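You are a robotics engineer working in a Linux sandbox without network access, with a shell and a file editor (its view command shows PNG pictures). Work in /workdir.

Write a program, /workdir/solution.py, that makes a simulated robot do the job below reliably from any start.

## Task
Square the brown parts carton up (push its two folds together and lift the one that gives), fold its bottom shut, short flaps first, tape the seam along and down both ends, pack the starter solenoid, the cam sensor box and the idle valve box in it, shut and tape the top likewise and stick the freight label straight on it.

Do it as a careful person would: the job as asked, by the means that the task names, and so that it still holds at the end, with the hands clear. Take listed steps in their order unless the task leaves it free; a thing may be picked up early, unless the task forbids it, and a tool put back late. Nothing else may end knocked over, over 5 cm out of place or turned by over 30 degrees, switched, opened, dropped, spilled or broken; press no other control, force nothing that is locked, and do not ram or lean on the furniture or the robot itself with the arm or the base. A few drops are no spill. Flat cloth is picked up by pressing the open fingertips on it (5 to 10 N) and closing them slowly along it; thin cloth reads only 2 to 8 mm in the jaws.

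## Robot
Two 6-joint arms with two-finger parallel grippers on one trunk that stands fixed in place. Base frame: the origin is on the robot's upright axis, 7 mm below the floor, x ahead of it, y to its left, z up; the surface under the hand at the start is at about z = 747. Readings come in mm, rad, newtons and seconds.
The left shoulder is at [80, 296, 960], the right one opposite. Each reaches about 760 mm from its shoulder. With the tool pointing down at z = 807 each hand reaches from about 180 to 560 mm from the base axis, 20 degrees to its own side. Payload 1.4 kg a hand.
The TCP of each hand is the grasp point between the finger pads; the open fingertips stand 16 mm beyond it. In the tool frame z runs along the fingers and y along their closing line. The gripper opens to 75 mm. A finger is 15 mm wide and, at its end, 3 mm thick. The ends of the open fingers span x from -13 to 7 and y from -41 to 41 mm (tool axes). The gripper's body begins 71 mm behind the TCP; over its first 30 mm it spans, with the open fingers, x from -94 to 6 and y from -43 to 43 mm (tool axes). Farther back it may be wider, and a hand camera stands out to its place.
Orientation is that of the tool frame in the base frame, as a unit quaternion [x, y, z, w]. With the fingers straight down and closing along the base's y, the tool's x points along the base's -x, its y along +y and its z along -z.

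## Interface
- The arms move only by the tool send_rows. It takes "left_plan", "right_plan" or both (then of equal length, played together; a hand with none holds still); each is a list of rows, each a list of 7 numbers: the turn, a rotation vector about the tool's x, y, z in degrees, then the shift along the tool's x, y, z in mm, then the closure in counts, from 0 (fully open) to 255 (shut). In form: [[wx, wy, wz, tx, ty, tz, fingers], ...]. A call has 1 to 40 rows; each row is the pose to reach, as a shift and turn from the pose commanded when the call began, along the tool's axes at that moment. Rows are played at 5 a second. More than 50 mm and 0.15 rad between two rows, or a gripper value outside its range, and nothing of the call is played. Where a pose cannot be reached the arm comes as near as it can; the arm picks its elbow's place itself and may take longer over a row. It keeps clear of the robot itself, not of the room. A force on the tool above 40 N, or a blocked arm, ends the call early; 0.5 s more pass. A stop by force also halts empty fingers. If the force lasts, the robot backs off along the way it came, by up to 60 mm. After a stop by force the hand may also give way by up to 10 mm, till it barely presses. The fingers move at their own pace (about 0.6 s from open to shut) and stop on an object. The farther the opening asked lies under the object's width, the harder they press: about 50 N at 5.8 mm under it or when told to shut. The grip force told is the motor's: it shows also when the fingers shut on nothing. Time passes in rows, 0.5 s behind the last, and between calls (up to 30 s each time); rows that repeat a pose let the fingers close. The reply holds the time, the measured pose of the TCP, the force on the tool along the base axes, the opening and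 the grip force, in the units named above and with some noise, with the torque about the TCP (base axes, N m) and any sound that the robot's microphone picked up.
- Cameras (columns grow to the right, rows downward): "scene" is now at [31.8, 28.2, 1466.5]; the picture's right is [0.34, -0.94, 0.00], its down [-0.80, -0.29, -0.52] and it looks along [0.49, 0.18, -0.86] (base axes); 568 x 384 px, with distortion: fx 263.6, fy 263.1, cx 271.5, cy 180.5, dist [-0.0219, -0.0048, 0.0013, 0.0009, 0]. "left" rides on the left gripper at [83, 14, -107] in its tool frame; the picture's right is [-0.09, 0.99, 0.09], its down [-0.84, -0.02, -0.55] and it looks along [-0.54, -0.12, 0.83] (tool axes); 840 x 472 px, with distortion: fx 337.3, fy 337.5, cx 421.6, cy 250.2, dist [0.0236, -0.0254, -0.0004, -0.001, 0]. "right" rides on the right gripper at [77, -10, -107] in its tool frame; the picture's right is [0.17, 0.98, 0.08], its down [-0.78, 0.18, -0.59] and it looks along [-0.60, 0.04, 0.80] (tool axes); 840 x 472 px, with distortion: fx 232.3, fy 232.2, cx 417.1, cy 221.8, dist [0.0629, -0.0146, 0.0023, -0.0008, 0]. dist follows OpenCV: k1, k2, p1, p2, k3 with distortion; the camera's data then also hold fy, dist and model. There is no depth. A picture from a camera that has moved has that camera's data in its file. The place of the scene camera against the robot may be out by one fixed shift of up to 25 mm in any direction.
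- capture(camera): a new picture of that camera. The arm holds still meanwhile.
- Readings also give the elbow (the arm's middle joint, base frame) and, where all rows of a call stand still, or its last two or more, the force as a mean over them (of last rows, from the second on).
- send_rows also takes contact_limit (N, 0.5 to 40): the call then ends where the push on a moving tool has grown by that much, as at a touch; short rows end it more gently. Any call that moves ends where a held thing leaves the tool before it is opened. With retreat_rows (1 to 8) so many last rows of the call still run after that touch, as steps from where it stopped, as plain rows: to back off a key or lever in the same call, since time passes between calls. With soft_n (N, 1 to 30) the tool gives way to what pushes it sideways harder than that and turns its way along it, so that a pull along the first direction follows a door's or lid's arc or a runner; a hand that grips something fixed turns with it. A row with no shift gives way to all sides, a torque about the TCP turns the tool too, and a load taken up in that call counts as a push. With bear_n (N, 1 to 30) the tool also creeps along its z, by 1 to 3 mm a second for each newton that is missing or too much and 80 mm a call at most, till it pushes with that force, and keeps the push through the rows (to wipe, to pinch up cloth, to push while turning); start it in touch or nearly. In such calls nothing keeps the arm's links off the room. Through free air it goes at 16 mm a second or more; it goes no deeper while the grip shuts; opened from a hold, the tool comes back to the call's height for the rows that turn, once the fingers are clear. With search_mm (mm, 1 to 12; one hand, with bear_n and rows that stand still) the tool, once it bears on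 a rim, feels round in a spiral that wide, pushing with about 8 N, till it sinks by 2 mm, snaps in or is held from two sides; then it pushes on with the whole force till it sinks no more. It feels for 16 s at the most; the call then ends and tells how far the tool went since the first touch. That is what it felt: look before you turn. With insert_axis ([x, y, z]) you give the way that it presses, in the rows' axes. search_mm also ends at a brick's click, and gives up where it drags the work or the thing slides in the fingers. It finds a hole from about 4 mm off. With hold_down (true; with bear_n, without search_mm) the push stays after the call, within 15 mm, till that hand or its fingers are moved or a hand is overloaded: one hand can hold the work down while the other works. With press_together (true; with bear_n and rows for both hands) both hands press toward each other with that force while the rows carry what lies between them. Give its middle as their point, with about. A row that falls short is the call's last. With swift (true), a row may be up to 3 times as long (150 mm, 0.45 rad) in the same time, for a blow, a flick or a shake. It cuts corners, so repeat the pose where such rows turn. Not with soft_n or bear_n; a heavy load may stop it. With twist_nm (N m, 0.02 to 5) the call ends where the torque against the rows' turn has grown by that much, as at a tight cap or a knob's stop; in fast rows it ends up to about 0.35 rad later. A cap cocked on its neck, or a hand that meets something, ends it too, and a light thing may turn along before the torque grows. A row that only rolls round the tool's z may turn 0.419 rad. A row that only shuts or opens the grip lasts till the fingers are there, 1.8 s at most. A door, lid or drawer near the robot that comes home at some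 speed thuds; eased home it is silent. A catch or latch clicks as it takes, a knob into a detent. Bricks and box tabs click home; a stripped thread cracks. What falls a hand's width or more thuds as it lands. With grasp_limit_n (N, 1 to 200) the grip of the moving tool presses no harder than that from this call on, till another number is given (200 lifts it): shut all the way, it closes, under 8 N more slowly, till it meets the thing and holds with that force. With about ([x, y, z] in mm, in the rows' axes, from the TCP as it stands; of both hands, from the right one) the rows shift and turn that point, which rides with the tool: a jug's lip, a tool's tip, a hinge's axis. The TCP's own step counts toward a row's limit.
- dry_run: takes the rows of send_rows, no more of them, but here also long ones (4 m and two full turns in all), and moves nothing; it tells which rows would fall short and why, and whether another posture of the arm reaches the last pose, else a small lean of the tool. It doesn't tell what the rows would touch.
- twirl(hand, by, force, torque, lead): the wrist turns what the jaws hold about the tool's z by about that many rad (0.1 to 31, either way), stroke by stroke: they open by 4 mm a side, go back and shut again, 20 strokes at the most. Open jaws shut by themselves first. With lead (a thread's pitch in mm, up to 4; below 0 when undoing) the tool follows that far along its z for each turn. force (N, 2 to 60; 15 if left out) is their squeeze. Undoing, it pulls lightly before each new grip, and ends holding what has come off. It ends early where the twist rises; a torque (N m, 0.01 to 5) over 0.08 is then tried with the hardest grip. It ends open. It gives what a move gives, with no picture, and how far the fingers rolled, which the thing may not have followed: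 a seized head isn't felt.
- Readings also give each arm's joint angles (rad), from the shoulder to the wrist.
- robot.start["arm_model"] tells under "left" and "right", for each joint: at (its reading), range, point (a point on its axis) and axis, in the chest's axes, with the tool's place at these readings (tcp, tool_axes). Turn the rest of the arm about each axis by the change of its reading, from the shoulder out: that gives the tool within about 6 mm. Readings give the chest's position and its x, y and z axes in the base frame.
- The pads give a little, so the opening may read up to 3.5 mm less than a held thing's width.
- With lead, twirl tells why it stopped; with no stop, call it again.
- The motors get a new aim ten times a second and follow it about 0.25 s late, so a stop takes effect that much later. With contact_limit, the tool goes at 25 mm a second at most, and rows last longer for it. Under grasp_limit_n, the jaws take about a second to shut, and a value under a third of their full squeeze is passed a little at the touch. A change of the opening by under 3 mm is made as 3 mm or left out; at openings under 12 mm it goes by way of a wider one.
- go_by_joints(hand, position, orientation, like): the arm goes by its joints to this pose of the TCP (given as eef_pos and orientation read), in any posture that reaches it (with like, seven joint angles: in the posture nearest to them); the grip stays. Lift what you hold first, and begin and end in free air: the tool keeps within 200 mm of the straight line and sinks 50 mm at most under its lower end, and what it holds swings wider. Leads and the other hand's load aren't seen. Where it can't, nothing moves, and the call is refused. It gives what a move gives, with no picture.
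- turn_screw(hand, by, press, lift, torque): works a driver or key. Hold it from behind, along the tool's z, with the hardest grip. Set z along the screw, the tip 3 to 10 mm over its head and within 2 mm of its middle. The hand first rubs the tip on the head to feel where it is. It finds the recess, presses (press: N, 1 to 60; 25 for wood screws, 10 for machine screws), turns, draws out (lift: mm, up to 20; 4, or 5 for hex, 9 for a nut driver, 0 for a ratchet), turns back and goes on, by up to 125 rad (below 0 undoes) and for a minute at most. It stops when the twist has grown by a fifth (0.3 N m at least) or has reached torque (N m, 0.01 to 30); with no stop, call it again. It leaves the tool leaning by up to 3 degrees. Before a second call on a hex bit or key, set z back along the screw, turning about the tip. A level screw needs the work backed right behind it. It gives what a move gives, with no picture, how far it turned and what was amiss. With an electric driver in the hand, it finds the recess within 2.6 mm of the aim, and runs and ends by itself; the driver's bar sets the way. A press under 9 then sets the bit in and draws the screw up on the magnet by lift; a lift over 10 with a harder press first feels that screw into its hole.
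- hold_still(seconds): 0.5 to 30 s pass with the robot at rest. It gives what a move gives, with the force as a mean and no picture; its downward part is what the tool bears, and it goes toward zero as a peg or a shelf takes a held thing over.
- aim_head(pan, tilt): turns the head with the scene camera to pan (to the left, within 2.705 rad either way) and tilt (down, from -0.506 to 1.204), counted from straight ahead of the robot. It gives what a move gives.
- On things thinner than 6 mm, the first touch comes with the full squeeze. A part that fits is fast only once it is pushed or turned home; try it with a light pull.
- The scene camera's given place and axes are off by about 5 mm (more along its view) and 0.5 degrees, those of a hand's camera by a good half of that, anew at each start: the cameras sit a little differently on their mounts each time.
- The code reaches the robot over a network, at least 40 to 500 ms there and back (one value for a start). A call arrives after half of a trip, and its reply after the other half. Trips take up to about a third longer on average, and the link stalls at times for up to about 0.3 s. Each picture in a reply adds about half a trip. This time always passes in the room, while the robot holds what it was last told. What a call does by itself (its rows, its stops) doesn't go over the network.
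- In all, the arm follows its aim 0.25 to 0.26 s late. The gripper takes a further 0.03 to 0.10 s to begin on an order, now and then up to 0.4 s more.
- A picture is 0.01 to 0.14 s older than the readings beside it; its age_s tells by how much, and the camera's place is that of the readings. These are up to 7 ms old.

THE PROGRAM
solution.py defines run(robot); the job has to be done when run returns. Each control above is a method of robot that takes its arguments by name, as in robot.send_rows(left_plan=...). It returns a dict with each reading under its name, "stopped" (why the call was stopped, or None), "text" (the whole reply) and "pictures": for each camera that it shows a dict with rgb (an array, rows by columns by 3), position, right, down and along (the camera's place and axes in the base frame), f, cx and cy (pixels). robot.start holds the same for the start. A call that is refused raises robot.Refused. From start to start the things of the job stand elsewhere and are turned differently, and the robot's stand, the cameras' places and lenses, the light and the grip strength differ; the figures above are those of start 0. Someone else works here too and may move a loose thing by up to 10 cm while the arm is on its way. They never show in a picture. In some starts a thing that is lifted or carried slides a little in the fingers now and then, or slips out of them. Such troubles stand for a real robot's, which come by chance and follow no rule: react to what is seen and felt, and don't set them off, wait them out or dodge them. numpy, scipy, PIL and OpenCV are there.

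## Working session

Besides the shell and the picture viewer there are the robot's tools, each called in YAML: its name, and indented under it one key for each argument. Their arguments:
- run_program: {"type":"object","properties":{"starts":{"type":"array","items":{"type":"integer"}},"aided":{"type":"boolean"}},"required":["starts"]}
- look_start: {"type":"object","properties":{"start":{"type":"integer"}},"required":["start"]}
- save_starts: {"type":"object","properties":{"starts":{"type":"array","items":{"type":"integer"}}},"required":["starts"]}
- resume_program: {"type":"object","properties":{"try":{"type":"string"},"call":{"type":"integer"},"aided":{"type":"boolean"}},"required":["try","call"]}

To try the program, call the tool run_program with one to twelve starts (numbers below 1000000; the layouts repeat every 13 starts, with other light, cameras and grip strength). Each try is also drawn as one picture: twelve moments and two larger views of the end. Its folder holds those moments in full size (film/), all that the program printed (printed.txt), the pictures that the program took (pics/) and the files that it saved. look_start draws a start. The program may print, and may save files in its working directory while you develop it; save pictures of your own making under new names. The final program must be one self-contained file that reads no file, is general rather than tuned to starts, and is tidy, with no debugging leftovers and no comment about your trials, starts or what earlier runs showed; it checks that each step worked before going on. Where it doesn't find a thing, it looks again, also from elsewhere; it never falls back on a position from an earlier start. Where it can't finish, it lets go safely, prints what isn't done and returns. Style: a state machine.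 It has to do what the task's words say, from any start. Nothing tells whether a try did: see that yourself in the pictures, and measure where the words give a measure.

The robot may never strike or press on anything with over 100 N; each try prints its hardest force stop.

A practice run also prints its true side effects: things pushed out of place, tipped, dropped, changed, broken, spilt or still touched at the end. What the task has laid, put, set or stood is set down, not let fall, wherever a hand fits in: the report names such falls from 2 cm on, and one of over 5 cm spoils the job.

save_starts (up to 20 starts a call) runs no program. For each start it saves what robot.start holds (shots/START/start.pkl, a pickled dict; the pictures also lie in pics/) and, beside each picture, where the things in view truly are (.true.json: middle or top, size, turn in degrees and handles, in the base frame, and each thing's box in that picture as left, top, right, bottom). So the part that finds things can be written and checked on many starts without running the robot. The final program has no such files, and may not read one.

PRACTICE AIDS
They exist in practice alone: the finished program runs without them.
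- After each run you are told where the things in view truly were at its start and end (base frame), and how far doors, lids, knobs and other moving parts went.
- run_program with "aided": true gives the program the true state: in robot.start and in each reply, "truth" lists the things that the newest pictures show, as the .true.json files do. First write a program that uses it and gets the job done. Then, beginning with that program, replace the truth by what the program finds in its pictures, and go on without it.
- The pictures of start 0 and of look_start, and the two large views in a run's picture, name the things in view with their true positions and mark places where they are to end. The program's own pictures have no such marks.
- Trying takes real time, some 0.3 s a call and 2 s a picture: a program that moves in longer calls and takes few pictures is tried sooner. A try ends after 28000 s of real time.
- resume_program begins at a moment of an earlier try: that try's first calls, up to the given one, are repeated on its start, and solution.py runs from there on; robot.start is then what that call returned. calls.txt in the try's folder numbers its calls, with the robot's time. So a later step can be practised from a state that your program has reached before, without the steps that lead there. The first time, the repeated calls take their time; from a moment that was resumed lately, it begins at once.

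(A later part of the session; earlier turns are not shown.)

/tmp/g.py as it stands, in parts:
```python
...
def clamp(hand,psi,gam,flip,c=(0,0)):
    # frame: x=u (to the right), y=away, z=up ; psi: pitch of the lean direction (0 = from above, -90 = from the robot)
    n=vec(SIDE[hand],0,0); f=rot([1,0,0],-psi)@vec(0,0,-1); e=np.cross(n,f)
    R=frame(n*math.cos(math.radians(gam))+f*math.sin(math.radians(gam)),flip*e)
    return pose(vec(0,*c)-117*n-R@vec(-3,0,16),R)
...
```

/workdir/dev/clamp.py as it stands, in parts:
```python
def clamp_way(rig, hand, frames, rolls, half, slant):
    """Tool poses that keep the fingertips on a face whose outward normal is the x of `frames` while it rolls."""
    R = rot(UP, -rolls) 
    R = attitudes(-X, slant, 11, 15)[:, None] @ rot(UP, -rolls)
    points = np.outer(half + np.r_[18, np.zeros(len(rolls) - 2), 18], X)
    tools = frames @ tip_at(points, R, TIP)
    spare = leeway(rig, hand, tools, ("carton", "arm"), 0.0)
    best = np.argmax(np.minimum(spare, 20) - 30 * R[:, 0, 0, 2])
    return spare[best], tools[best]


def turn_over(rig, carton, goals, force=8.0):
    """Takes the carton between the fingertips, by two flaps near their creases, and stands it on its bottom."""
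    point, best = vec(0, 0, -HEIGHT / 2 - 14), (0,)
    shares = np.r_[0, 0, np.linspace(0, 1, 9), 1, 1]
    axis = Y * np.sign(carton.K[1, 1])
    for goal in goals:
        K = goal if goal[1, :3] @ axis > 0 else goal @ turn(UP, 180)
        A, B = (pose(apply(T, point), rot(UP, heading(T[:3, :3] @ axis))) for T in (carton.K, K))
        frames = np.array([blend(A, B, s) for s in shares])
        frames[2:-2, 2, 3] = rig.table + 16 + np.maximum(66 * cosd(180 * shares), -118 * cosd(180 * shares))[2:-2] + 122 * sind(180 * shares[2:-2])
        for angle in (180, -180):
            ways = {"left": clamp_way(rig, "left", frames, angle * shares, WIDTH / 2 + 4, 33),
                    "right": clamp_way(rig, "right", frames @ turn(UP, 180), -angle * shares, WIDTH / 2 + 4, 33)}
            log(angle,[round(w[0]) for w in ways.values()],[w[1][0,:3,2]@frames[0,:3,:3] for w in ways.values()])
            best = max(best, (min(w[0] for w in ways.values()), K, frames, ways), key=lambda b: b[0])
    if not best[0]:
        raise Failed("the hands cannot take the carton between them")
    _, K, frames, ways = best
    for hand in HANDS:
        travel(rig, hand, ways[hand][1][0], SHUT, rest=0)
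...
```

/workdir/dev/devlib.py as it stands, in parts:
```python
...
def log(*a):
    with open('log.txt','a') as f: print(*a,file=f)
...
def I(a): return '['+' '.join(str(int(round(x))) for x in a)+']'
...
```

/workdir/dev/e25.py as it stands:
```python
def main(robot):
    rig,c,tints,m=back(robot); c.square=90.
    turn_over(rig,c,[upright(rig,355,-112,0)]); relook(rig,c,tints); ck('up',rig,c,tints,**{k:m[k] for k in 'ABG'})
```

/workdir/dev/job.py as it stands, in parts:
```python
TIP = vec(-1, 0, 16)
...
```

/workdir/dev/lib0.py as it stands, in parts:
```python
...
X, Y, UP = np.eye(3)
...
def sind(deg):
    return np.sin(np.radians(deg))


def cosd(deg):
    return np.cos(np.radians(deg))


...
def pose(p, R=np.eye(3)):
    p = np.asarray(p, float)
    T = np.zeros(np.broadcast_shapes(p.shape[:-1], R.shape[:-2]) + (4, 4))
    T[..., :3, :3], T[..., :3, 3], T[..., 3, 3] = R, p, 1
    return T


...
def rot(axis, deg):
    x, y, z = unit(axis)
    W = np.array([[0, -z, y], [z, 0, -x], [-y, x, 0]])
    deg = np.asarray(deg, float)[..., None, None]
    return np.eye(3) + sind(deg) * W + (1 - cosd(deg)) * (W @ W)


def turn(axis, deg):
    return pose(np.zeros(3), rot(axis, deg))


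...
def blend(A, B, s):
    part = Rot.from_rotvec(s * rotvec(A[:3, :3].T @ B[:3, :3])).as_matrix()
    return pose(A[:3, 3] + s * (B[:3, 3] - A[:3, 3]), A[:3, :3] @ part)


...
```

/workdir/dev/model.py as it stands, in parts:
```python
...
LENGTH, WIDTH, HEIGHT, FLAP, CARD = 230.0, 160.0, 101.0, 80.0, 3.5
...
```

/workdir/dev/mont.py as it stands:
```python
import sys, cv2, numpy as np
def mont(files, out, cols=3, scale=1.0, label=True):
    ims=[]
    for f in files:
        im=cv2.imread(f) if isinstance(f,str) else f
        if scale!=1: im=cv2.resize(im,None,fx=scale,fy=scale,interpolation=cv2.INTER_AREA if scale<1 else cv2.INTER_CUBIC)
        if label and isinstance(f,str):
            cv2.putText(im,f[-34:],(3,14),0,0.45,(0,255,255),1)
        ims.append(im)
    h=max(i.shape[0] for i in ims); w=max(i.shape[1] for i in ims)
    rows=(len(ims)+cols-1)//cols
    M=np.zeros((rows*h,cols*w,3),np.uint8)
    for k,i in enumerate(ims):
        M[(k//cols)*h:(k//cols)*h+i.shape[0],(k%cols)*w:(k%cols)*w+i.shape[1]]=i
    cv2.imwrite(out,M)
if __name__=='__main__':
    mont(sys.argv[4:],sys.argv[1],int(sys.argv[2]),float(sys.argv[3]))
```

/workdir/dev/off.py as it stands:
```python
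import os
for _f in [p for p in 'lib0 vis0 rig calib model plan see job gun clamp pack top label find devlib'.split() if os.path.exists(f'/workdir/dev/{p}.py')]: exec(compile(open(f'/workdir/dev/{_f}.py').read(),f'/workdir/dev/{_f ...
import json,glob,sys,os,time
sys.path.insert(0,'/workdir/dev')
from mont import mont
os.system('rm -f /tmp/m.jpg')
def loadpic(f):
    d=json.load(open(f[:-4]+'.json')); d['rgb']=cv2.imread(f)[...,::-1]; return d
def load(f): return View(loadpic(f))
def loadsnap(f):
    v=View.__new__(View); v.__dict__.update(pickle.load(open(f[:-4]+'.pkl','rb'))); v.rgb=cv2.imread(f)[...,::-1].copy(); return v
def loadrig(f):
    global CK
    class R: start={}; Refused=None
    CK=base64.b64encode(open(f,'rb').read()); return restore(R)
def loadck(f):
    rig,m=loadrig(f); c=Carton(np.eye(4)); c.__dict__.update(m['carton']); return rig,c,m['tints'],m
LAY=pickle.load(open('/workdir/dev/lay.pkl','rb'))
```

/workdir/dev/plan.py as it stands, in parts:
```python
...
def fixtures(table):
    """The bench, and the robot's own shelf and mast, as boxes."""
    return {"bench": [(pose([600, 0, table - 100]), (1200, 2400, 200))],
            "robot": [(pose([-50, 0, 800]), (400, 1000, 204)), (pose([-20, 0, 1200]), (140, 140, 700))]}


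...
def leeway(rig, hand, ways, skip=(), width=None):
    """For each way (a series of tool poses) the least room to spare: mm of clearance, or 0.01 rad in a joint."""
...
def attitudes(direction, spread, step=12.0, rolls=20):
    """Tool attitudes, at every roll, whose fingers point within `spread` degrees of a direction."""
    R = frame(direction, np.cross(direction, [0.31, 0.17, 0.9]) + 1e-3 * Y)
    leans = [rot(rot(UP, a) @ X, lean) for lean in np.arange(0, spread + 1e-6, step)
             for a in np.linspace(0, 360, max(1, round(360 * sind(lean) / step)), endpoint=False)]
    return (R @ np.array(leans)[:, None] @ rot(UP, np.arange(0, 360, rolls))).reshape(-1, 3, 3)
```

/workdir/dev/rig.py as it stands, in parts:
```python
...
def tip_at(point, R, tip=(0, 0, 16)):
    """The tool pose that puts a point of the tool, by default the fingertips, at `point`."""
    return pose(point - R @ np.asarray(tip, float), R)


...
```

```bash
cd /workdir; python3 - <<'E'
s=open('dev/clamp.py').read()
a=s.index("def clamp_way"); b=s.index("def turn_over")
s='''def clamp_way(rig, hand, frames, rolls, half):
    """Tool poses that keep the fingertips on a face, whose outward normal is the x of `frames`, while it rolls.

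    The fingers may slant anew at each step; dynamic programming finds the series that leaves the arm most room."""
    R = attitudes(-X, 33, 11, 15).reshape(-1, 24, 3, 3)
    change = np.linalg.norm(R[:, None, 0, :, 2] - R[:, 0, :, 2], axis=2)
    change = np.where(change > 0.3, 1e9, 0.03 * change ** 2)
    R = np.swapaxes(R, 0, 1)[:, None] @ rot(UP, -rolls)[:, None]
    points = np.outer(half + np.r_[18, np.zeros(len(rolls) - 2), 18], X)
    tools = frames[:, None] @ tip_at(points[:, None], R, TIP)
    spare = leeway(rig, hand, tools.reshape(-1, 1, 4, 4), ("carton", "arm"), 0.0).reshape(tools.shape[:3])
    cost = np.exp(-np.clip(spare, -30, 25) / 5) + 0.01 * R[..., 0, 2]
    total, before = cost[:, 0], []
    for k in range(1, len(rolls)):
        steps = total[:, None] + change
        before.append(steps.argmin(2))
        total = steps.min(2) + cost[:, k]
    start, last = np.unravel_index(total.argmin(), total.shape)
    path = [last]
    for came_from in before[::-1]:
        path.insert(0, came_from[start, path[0]])
    steps = np.arange(len(rolls)); log(hand, I(spare[start, steps, path]))
    return spare[start, steps, path].min(), tools[start, steps, path]


'''+s[b:]
s=s.replace(", WIDTH / 2 + 4, 33)",", WIDTH / 2 + 4)").replace("blend(A, B, s) for s in shares","blend(A, B, min(1, 2 * s)) for s in shares")
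open('dev/clamp.py','w').write(s)
E
./b dev/e25.py runs/056_start8/ck_taped.pkl >/dev/null; cut -c1-150 /tmp/fake/log.txt | head -8
```

```text
left [-4 -2 -2 15 40 61 42 46 56 54 44 39 37]
right [43 43 59 54 40 33 35 35 35 25 25 25 30]
180 [-4, 25] [array([-0.8, -0.5,  0.1]), array([ 0.9, -0.1, -0.4])]
left [-10 -8 -8 1 34 30 40 51 53 51 27 32 32]
right [29 29 29 52 40 34 33 33 33 48 35 32 26]
-180 [-10, 26] [array([-0.8, -0.4, -0.4]), array([ 0.8,  0. , -0.5])]
turn_over:raise Failed("the hands cannot take the carton between them") < main:turn_over(rig,c,[upright(rig,355,-112,0)]); relook(rig,c,tints); ck('u 
```

```bash
cd /workdir; cat > /tmp/s6.py <<'E'
exec(open('/workdir/dev/off.py').read())
rig,c,tints,m=loadck('runs/056_start8/ck_taped.pkl'); log=lambda *a:None
room=dict(rig.room); shares = np.r_[0, 0, np.linspace(0, 1, 9), 1, 1]
for name,rm in (('all',room),('bare',fixtures(rig.table))):
  rig.room=rm
  for x,y,w in ((504,-87,58),(495,-110,55),(490,-140,50),(490,-140,62)):
    A,B=pose([x,y,rig.table+66],rot(UP,w)),pose([355,-112,rig.table+117],rot(UP,90))
    frames = np.array([blend(A, B, min(1,2*s)) for s in shares]); frames[2:-2, 2, 3] = rig.table + 16 + np.maximum(66 * cosd(180 * shares), -118 * cosd(180 * shares))[2:-2] + 122 * sind(180 * shares[2:-2])
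    print(name,x,y,w,[(round(clamp_way(rig,'left',frames,a*shares,84)[0]),round(clamp_way(rig,'right',frames@turn(UP,180),-a*shares,84)[0])) for a in (180,-180)])
E
time python3 /tmp/s6.py
```

```text
all 504 -87 58 [(-3, 25), (-11, 26)]
all 495 -110 55 [(-8, 25), (-11, 26)]
all 490 -140 50 [(2, 25), (-11, 26)]
all 490 -140 62 [(4, 25), (-5, 24)]
bare 504 -87 58 [(23, 25), (18, 26)]
bare 495 -110 55 [(22, 25), (14, 26)]
bare 490 -140 50 [(19, 25), (-8, 26)]
bare 490 -140 62 [(26, 25), (22, 26)]
real	0m3.184s
user	0m3.255s
sys	0m0.112s
```

```bash
cd /workdir; ls; ls dev; wc -l dev/*.py; cat b; cat last
```

```text
b
crop
dev
last
pics
runs
shots
solution.py
start0
build.py
calib.py
clamp.py
devlib.py
dv.py
e1.py
e10.py
e11a.py
e12.py
e13.py
e14.py
e14b.py
e15.py
e16.py
e17.py
e18.py
e19.py
e2.py
e20.py
e21.py
e22.py
e23.py
e24.py
e25.py
e26.py
e27.py
e28.py
e29.py
e3.py
e30.py
e31.py
e32.py
e4.py
e5.py
e6.py
e7.py
e8.py
e9.py
faces.py
fake.py
fitcal.py
fitkin.py
gun.py
job.py
lay.pkl
lib0.py
model.py
mont.py
off.py
plan.py
rig.py
see.py
tp.py
vis0.py
     7 dev/build.py
    97 dev/calib.py
    66 dev/clamp.py
    73 dev/devlib.py
    61 dev/dv.py
    33 dev/e1.py
    37 dev/e10.py
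    18 dev/e11a.py
    14 dev/e12.py
    27 dev/e13.py
    24 dev/e14.py
    23 dev/e14b.py
    24 dev/e15.py
     5 dev/e16.py
    10 dev/e17.py
    17 dev/e18.py
    15 dev/e19.py
    45 dev/e2.py
     9 dev/e20.py
    13 dev/e21.py
    12 dev/e22.py
    18 dev/e23.py
    22 dev/e24.py
     3 dev/e25.py
    15 dev/e26.py
    20 dev/e27.py
    32 dev/e28.py
     5 dev/e29.py
    42 dev/e3.py
    19 dev/e30.py
    28 dev/e31.py
    11 dev/e32.py
    20 dev/e4.py
    25 dev/e5.py
     5 dev/e6.py
     7 dev/e7.py
    32 dev/e8.py
    22 dev/e9.py
    11 dev/faces.py
    25 dev/fake.py
    37 dev/fitcal.py
    20 dev/fitkin.py
   192 dev/gun.py
   218 dev/job.py
   141 dev/lib0.py
    84 dev/model.py
    17 dev/mont.py
    18 dev/off.py
    77 dev/plan.py
   199 dev/rig.py
   135 dev/see.py
    15 dev/tp.py
    53 dev/vis0.py
  2198 total
#!/bin/bash
cd /workdir; python3 dev/build.py "$@" && [ -n "$2" ] && python3 dev/fake.py
#!/bin/bash
# last [cols scale]: log of the newest run, and its snaps as /tmp/m.jpg
rm -f /tmp/m.jpg; d=$(ls -d /workdir/runs/* | tail -1); echo $d; cat $d/log.txt
ls $d/s_*.png >/dev/null 2>&1 && python3 /workdir/dev/mont.py /tmp/m.jpg ${1:-2} ${2:-1} $d/s_*.png
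```

```bash
cd /workdir/dev; cat lib0.py vis0.py rig.py
```

```text
import math
import numpy as np
import cv2
from scipy.spatial.transform import Rotation as Rot

X, Y, UP = np.eye(3)
HANDS = ("left", "right")
SIDE = {"left": 1.0, "right": -1.0}
JOINT_LO = np.array([-2.58309, -1.53589, 0.03491, -1.53589, 0.03491, -2.05949])
JOINT_HI = np.array([3.01942, 2.05949, 3.05433, 1.53589, 3.10669, 2.05949])
SHOULDER_Z, UPPER, FORE, FORE_BEND = 960.0, 264.0, math.hypot(245, 60), math.atan2(60, 245)
WRIST, TOOL_Z, TOOL_X = 74.0, 166.3, 44.0


def vec(*a):
    return np.array(a, float)


def unit(v):
    v = np.asarray(v, float)
    return v / np.linalg.norm(v)


def sind(deg):
    return np.sin(np.radians(deg))


def cosd(deg):
    return np.cos(np.radians(deg))


def heading(v):
    return math.degrees(math.atan2(v[1], v[0]))


def wrap(deg, period=360.0):
    return (deg + period / 2) % period - period / 2


def pose(p, R=np.eye(3)):
    p = np.asarray(p, float)
    T = np.zeros(np.broadcast_shapes(p.shape[:-1], R.shape[:-2]) + (4, 4))
    T[..., :3, :3], T[..., :3, 3], T[..., 3, 3] = R, p, 1
    return T


def frame(z, y):
    z = unit(z)
    y = np.asarray(y, float)
    y = unit(y - z * (y @ z))
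    return np.column_stack([np.cross(y, z), y, z])


def rot(axis, deg):
    x, y, z = unit(axis)
    W = np.array([[0, -z, y], [z, 0, -x], [-y, x, 0]])
    deg = np.asarray(deg, float)[..., None, None]
    return np.eye(3) + sind(deg) * W + (1 - cosd(deg)) * (W @ W)


def turn(axis, deg):
    return pose(np.zeros(3), rot(axis, deg))


def inv(T):
    return pose(-T[:3, :3].T @ T[:3, 3], T[:3, :3].T)


def apply(T, p):
    return np.asarray(p, float) @ T[:3, :3].T + T[:3, 3]


def rotvec(R):
    return Rot.from_matrix(R).as_rotvec()


def blend(A, B, s):
    part = Rot.from_rotvec(s * rotvec(A[:3, :3].T @ B[:3, :3])).as_matrix()
    return pose(A[:3, 3] + s * (B[:3, 3] - A[:3, 3]), A[:3, :3] @ part)


def links(hand, q):
    """Shoulder, elbow, the two wrist points, the wrist's axis and the tool's pose, for one posture or many."""
    s, q = SIDE[hand], np.moveaxis(np.degrees(q), -1, 0)
    R = rot(UP, -s * q[0])
    shoulder = vec(60, 300 * s, SHOULDER_Z) + R @ vec(20, 0, 0)
    elbow = shoulder + R @ rot(Y, q[1]) @ vec(0, 0, UPPER)
    pitch = elbow + R @ rot(Y, q[1] + q[2] - 90) @ vec(245, 0, 60)
    R = R @ rot(Y, q[1] + q[2] + q[3] - 180)
    wrist, axis = pitch + R @ vec(0, 0, -WRIST), R @ X
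    R = R @ rot(X, s * (q[4] - 90)) @ rot(UP, s * q[5]) * vec(-1, 1, -1)
    return shoulder, elbow, pitch, wrist, axis, pose(wrist + R @ vec(TOOL_X, 0, TOOL_Z), R)


def fk(hand, q):
    return links(hand, q)[-1]


def ik(hand, T, offsets=0.0):
    """Joint readings for one tool pose or many, and how far (rad) they stay inside their ranges."""
    s, R = SIDE[hand], T[..., :3, :3]
    w = T[..., :3, 3] - R @ vec(TOOL_X, 0, TOOL_Z) - vec(60, 300 * s, SHOULDER_Z)
    azimuth = np.arctan2(w[..., 1], w[..., 0])
    R = rot(UP, -np.degrees(azimuth)) @ R
    pitch = np.arctan2(-R[..., 0, 2], -R[..., 2, 2])
    side = np.arcsin(np.clip(R[..., 1, 2], -1, 1))
    R = rot(X, -np.degrees(side)) @ rot(Y, -np.degrees(pitch)) @ R
    roll = np.arctan2(-R[..., 0, 1], R[..., 1, 1])
    r = np.hypot(w[..., 0], w[..., 1]) - 20 + WRIST * np.sin(pitch)
    h = w[..., 2] + WRIST * np.cos(pitch)
    d = np.hypot(r, h)
    bend = np.arccos(np.clip((d * d - UPPER ** 2 - FORE ** 2) / (2 * UPPER * FORE), -1, 1))
    q2 = np.arctan2(r, h) - np.arctan2(FORE * np.sin(bend), UPPER + FORE * np.cos(bend))
    q3 = bend + FORE_BEND
    q = np.stack([-s * azimuth, q2, q3, pitch + np.pi - q2 - q3, np.pi / 2 + s * side, s * roll], -1) - offsets
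    return q, np.minimum(np.minimum(q - JOINT_LO, JOINT_HI - q).min(-1), (UPPER + FORE - 4 - d) / 100)


def pose_of(reading, hand):
    return pose(reading[hand + "_eef_pos"], Rot.from_quat(reading[hand + "_orientation"]).as_matrix())


def joint_axes(hand, q):
    """A point on each joint's axis, the axes, and the tool's pose."""
    s = SIDE[hand]
    shoulder, elbow, pitch, wrist, swing, T = links(hand, q)
    across = vec(math.sin(s * q[0]), math.cos(q[0]), 0)
    points = np.array([vec(60, 300 * s, SHOULDER_Z), shoulder, elbow, pitch, wrist, wrist])
    return points, np.array([-s * UP, across, across, across, s * swing, -s * T[:3, 2]]), T


def torques(hand, q, force, at=None, moment=(0, 0, 0)):
    """Joint torques (N m) that put a force (N) on the point `at`, the TCP if none is given."""
    points, axes, T = joint_axes(hand, q)
    arm = (T[:3, 3] if at is None else at) - points
    return np.sum(axes * (np.cross(arm / 1000, force) + moment), 1)


def small_pose(x):
    """A pose from a shift (mm) and a rotation vector (degrees)."""
    return pose(x[:3], cv2.Rodrigues(np.radians(x[3:6]))[0])
class View:
    """A picture with its lens and its place."""

    def __init__(self, pic):
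        self.rgb = np.ascontiguousarray(pic["rgb"])
        self.K = np.array([[pic["f"], 0, pic["cx"]], [0, pic.get("fy", pic["f"]), pic["cy"]], [0, 0, 1.0]])
        self.dist = np.array(pic.get("dist", np.zeros(5)), float)
        u, _, vt = np.linalg.svd(np.column_stack([pic["right"], pic["down"], pic["along"]]))
        self.T = pose(pic["position"], u @ vt)
        self.h, self.w = self.rgb.shape[:2]
        r = np.linspace(0, 2.6, 131)
        slope = 1 + 3 * self.dist[0] * r ** 2 + 5 * self.dist[1] * r ** 4 + 7 * self.dist[4] * r ** 6
        self.reach = r[np.minimum.accumulate(slope) > 0.35][-1]

    def project(self, points, T=None):
        c = apply(inv(self.T if T is None else T), points)
        z = np.maximum(c[..., 2], 1e-3)
        x, y = c[..., 0] / z, c[..., 1] / z
        k1, k2, p1, p2, k3 = self.dist
        r2 = np.minimum(x * x + y * y, self.reach ** 2)
        g = 1 + r2 * (k1 + r2 * (k2 + r2 * k3))
        u = x * g + 2 * p1 * x * y + p2 * (r2 + 2 * x * x)
        v = y * g + p1 * (r2 + 2 * y * y) + 2 * p2 * x * y
        out = np.stack([self.K[0, 0] * u + self.K[0, 2], self.K[1, 1] * v + self.K[1, 2]], -1)
        return np.where((x * x + y * y > self.reach ** 2)[..., None], -1e4, out)

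    def rays(self, pixels):
        px = np.asarray(pixels, float)
        xy = cv2.undistortPoints(px.reshape(-1, 1, 2), self.K, self.dist).reshape(px.shape)
        return np.concatenate([xy, np.ones(px.shape[:-1] + (1,))], -1) @ self.T[:3, :3].T

    def on_level(self, pixels, z):
        d = self.rays(pixels)
        return self.T[:3, 3] + d * ((z - self.T[2, 3]) / d[..., 2:])

    def sample(self, points, image=None):
        px = self.project(points).astype(np.float32)
        return cv2.remap(self.rgb if image is None else image, px[..., 0], px[..., 1], cv2.INTER_LINEAR)


def refine(residuals, x, spread, rounds=6, prior=None, soft=1.0):
    """Robust Gauss-Newton; `spread` is how far each unknown is expected to lie from `prior`."""
    x, spread = np.array(x, float), np.asarray(spread, float)
    prior = np.zeros(len(x)) if prior is None else np.array(prior, float)
    for _ in range(rounds):
        r = residuals(x)
        J = np.column_stack([(residuals(x + 1e-3 * e) - r) / 1e-3 for e in np.diag(spread)])
        w = 1 / (1 + (r / max(soft, 1.5 * np.median(np.abs(r)))) ** 2)
        step = np.linalg.solve(J.T @ (J * w[:, None]) + np.eye(len(x)), J.T @ (w * r) + (x - prior) / spread)
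        x -= step * spread
        if np.abs(step).max() < 2e-3:
            break
    return x
class Failed(Exception):
    """A step of the job cannot be finished."""


OPEN, SHUT = 0, 255
STIFFNESS = vec(80, 80, 80, 10, 10, 10)
PARK = vec(-1.15, 0.2, 1.5, 1.35, 1.57, -0.6)


def closure(width):
    return 255 * (1 - min(max(width, 0.0), 75.0) / 75.0)


def apart(A, B):
    """How far two poses lie apart in mm, a turn counting as its arc at a third of a metre."""
    return max(np.linalg.norm(A[:3, 3] - B[:3, 3]), 330 * np.linalg.norm(rotvec(A[:3, :3].T @ B[:3, :3])))


def tip_at(point, R, tip=(0, 0, 16)):
    """The tool pose that puts a point of the tool, by default the fingertips, at `point`."""
    return pose(point - R @ np.asarray(tip, float), R)


def pushing(T, force, at=None):
    arm = np.zeros(3) if at is None else (at - T[:3, 3]) / 1000
    return T, np.r_[force, np.cross(arm, force)]


class Arm:
    """One arm: its calibration (joint offsets, base and camera mount) and its last command."""

    def __init__(self, hand, start):
        self.hand = hand
        self.error = np.zeros(18)
        self.command = pose_of(start, hand)
        self.mount = inv(self.command) @ View(start["pictures"][hand]).T
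        self.grip = OPEN
        self.load = np.zeros(6)
        self.lead = np.zeros(6)
        self.take()

    def take(self, balls=np.zeros((0, 4)), weight=0.0, middle=np.zeros(3)):
        """Notes what the hand holds: balls round it, its weight and its centre of mass, in the tool's axes."""
        self.held, self.weight, self.middle = balls, weight, middle

    def lead_for(self, q, load=np.zeros(6)):
        """How far the soft joints' command has to lead for the hand to bear what it holds and to exert `load`."""
        torque = (torques(self.hand, q, load[:3], moment=load[3:])
                  + torques(self.hand, q, self.weight * UP, apply(fk(self.hand, q), self.middle)))
        return np.clip(q + torque / STIFFNESS, JOINT_LO, JOINT_HI) - q

    def base(self, error):
        foot = pose([60, 300 * SIDE[self.hand], SHOULDER_Z - 40])
        return foot @ small_pose(error[6:12]) @ inv(foot)

    def tool(self, q, error=None):
        error = self.error if error is None else error
        return self.base(error) @ fk(self.hand, q + np.radians(error[:6]))

    def camera(self, q, error=None):
        error = self.error if error is None else error
        return self.tool(q, error) @ self.mount @ small_pose(error[12:])

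    def joints(self, T):
        return ik(self.hand, inv(self.base(self.error)) @ T, np.radians(self.error[:6]))

    def aim(self):
        return self.tool(ik(self.hand, self.command)[0] - self.lead)


class Rig:
    """Moves both arms in calibrated coordinates and takes calibrated pictures."""

    def __init__(self, robot):
        self.robot = robot
        self.reading = robot.start
        self.arms = {h: Arm(h, robot.start) for h in HANDS}
        self.scene_error = np.zeros(6)
        self.table = 742.0
        self.room = {}
        self.heard = []

    def joints(self, hand):
        return ik(hand, pose_of(self.reading, hand))[0]

    def tool(self, hand):
        return self.arms[hand].tool(self.joints(hand))

    def aim(self, hand):
        return self.arms[hand].aim()

    def force(self, hand):
        return np.array(self.reading.get(hand + "_mean force", self.reading[hand + "_ft_force"]), float)

    def opening(self, hand):
        return self.reading[hand + "_opening"]

    def margin(self, hand, T):
        return self.arms[hand].joints(T)[1]

    def raw_view(self, camera):
        return View(self.robot.capture(camera=camera)["pictures"][camera])

    def scene_pose(self, T, error):
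        return pose(T[:3, 3] + error[:3], small_pose(error)[:3, :3] @ T[:3, :3])

    def look(self, camera="scene"):
        view = self.raw_view(camera)
        if camera == "scene":
            view.T = self.scene_pose(view.T, self.scene_error)
        else:
            arm = self.arms[camera]
            view.T = arm.camera(ik(camera, view.T @ inv(arm.mount))[0])
        return view

    def in_short_rows(self, paths):
        rows = [{h: ik(h, self.arms[h].command)[0] for h in paths}]
        for goal in zip(*paths.values()):
            last, goal = rows[-1], dict(zip(paths, goal))
            length = max(apart(fk(h, last[h]), fk(h, goal[h])) for h in paths)
            count = 1 if length < 47 else math.ceil(length / 35)
            rows += [{h: last[h] + (goal[h] - last[h]) * k / count for h in paths} for k in range(1, count + 1)]
        return {h: [row[h] for row in rows[1:]] for h in paths}

    def play(self, paths, grips=None, **options):
        """Plays lists of joint readings, one a row; returns why the robot stopped, if it did."""
        for hand, grip in (grips or {}).items():
            self.arms[hand].grip = grip
        paths, self.heard = self.in_short_rows(paths), []
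        count = len(next(iter(paths.values())))
        size = math.ceil(count / math.ceil(count / 40))
        for first in range(0, count, size):
            plans = {}
            for hand, path in paths.items():
                arm = self.arms[hand]
                steps = [inv(arm.command) @ fk(hand, q) for q in path[first:first + size]]
                plans[hand + "_plan"] = [
                    [*np.degrees(rotvec(D[:3, :3])).tolist(), *D[:3, 3].tolist(), float(arm.grip)] for D in steps]
            self.reading = self.robot.send_rows(**plans, **options)
            self.heard += [sound for line in self.reading["text"].splitlines() if line.startswith("heard:")
                           for sound in line[6:].replace(",", " ").split()]
            stopped = self.reading["stopped"] or "out of reach" in self.reading["text"] and "out of reach"
            for hand, path in paths.items():
                arm = self.arms[hand]
                arm.command = fk(hand, path[first:first + size][-1])
                if stopped:
                    arm.command = pose_of(self.reading, hand)
                    arm.load, arm.lead = np.zeros(6), arm.lead_for(self.joints(hand))
            if stopped:
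                return stopped
        return None

    def move(self, speed=150.0, rest=1, grips=None, options=None, **ways):
        """Straight lines through each hand's tool poses, in step. A pose may come with the push to exert there."""
        ways = {h: [k if isinstance(k, tuple) else (k, np.zeros(6)) for k in (w if isinstance(w, list) else [w])]
                for h, w in ways.items()}
        last = {h: (self.aim(h), self.arms[h].load) for h in ways}
        paths, leads = {h: [] for h in ways}, {}
        for k in range(max(map(len, ways.values()))):
            goal = {h: w[min(k, len(w) - 1)] for h, w in ways.items()}
            length = max(apart(last[h][0], goal[h][0]) + 6 * np.linalg.norm((goal[h][1] - last[h][1])[:3])
                         + 30 * np.linalg.norm((goal[h][1] - last[h][1])[3:]) for h in ways)
            count = max(1, math.ceil(length / (speed / 5)))
            for h in ways:
                for s in np.arange(1, count + 1) / count:
                    T, load = blend(last[h][0], goal[h][0], s), (1 - s) * last[h][1] + s * goal[h][1]
                    q, margin = self.arms[h].joints(T)
                    if margin < -0.03:
                        raise Failed(f"the {h} hand cannot reach {np.round(T[:3, 3])} {np.round(q, 2)}")
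                    leads[h] = self.arms[h].lead_for(q, load)
                    paths[h].append(q + leads[h])
            last = goal
        for h in ways:
            self.arms[h].load, self.arms[h].lead = last[h][1], leads[h]
        return self.play({h: p + p[-1:] * rest for h, p in paths.items()}, grips, **(options or {}))

    def swing(self, rest=1, grips=None, step=44.0, **goals):
        """Joint-space moves through the joint readings or tool poses given for each hand."""
        paths = {}
        for hand, way in goals.items():
            arm = self.arms[hand]
            last, paths[hand] = ik(hand, arm.command)[0], []
            for goal in [way] if isinstance(way, np.ndarray) else way:
                if goal.ndim == 2:
                    goal, margin = arm.joints(goal)
                    if margin < -0.03:
                        raise Failed(f"a pose is out of the {hand} hand's reach")
                arm.load, arm.lead = np.zeros(6), arm.lead_for(goal)
                goal = goal + arm.lead
                probe = [fk(hand, q) for q in np.linspace(last, goal, 13)]
                rate = max(apart(a, b) for a, b in zip(probe, probe[1:]))
                paths[hand] += list(np.linspace(last, goal, max(1, math.ceil(12 * rate / step)) + 1)[1:])
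                last = goal
        count = max(map(len, paths.values())) + rest
        return self.play({h: p + p[-1:] * (count - len(p)) for h, p in paths.items()}, grips)

    def grip(self, rows=4, options=None, **grips):
        paths = {h: [ik(h, self.arms[h].command)[0]] * rows for h in grips}
        return self.play(paths, grips, **(options or {}))
```

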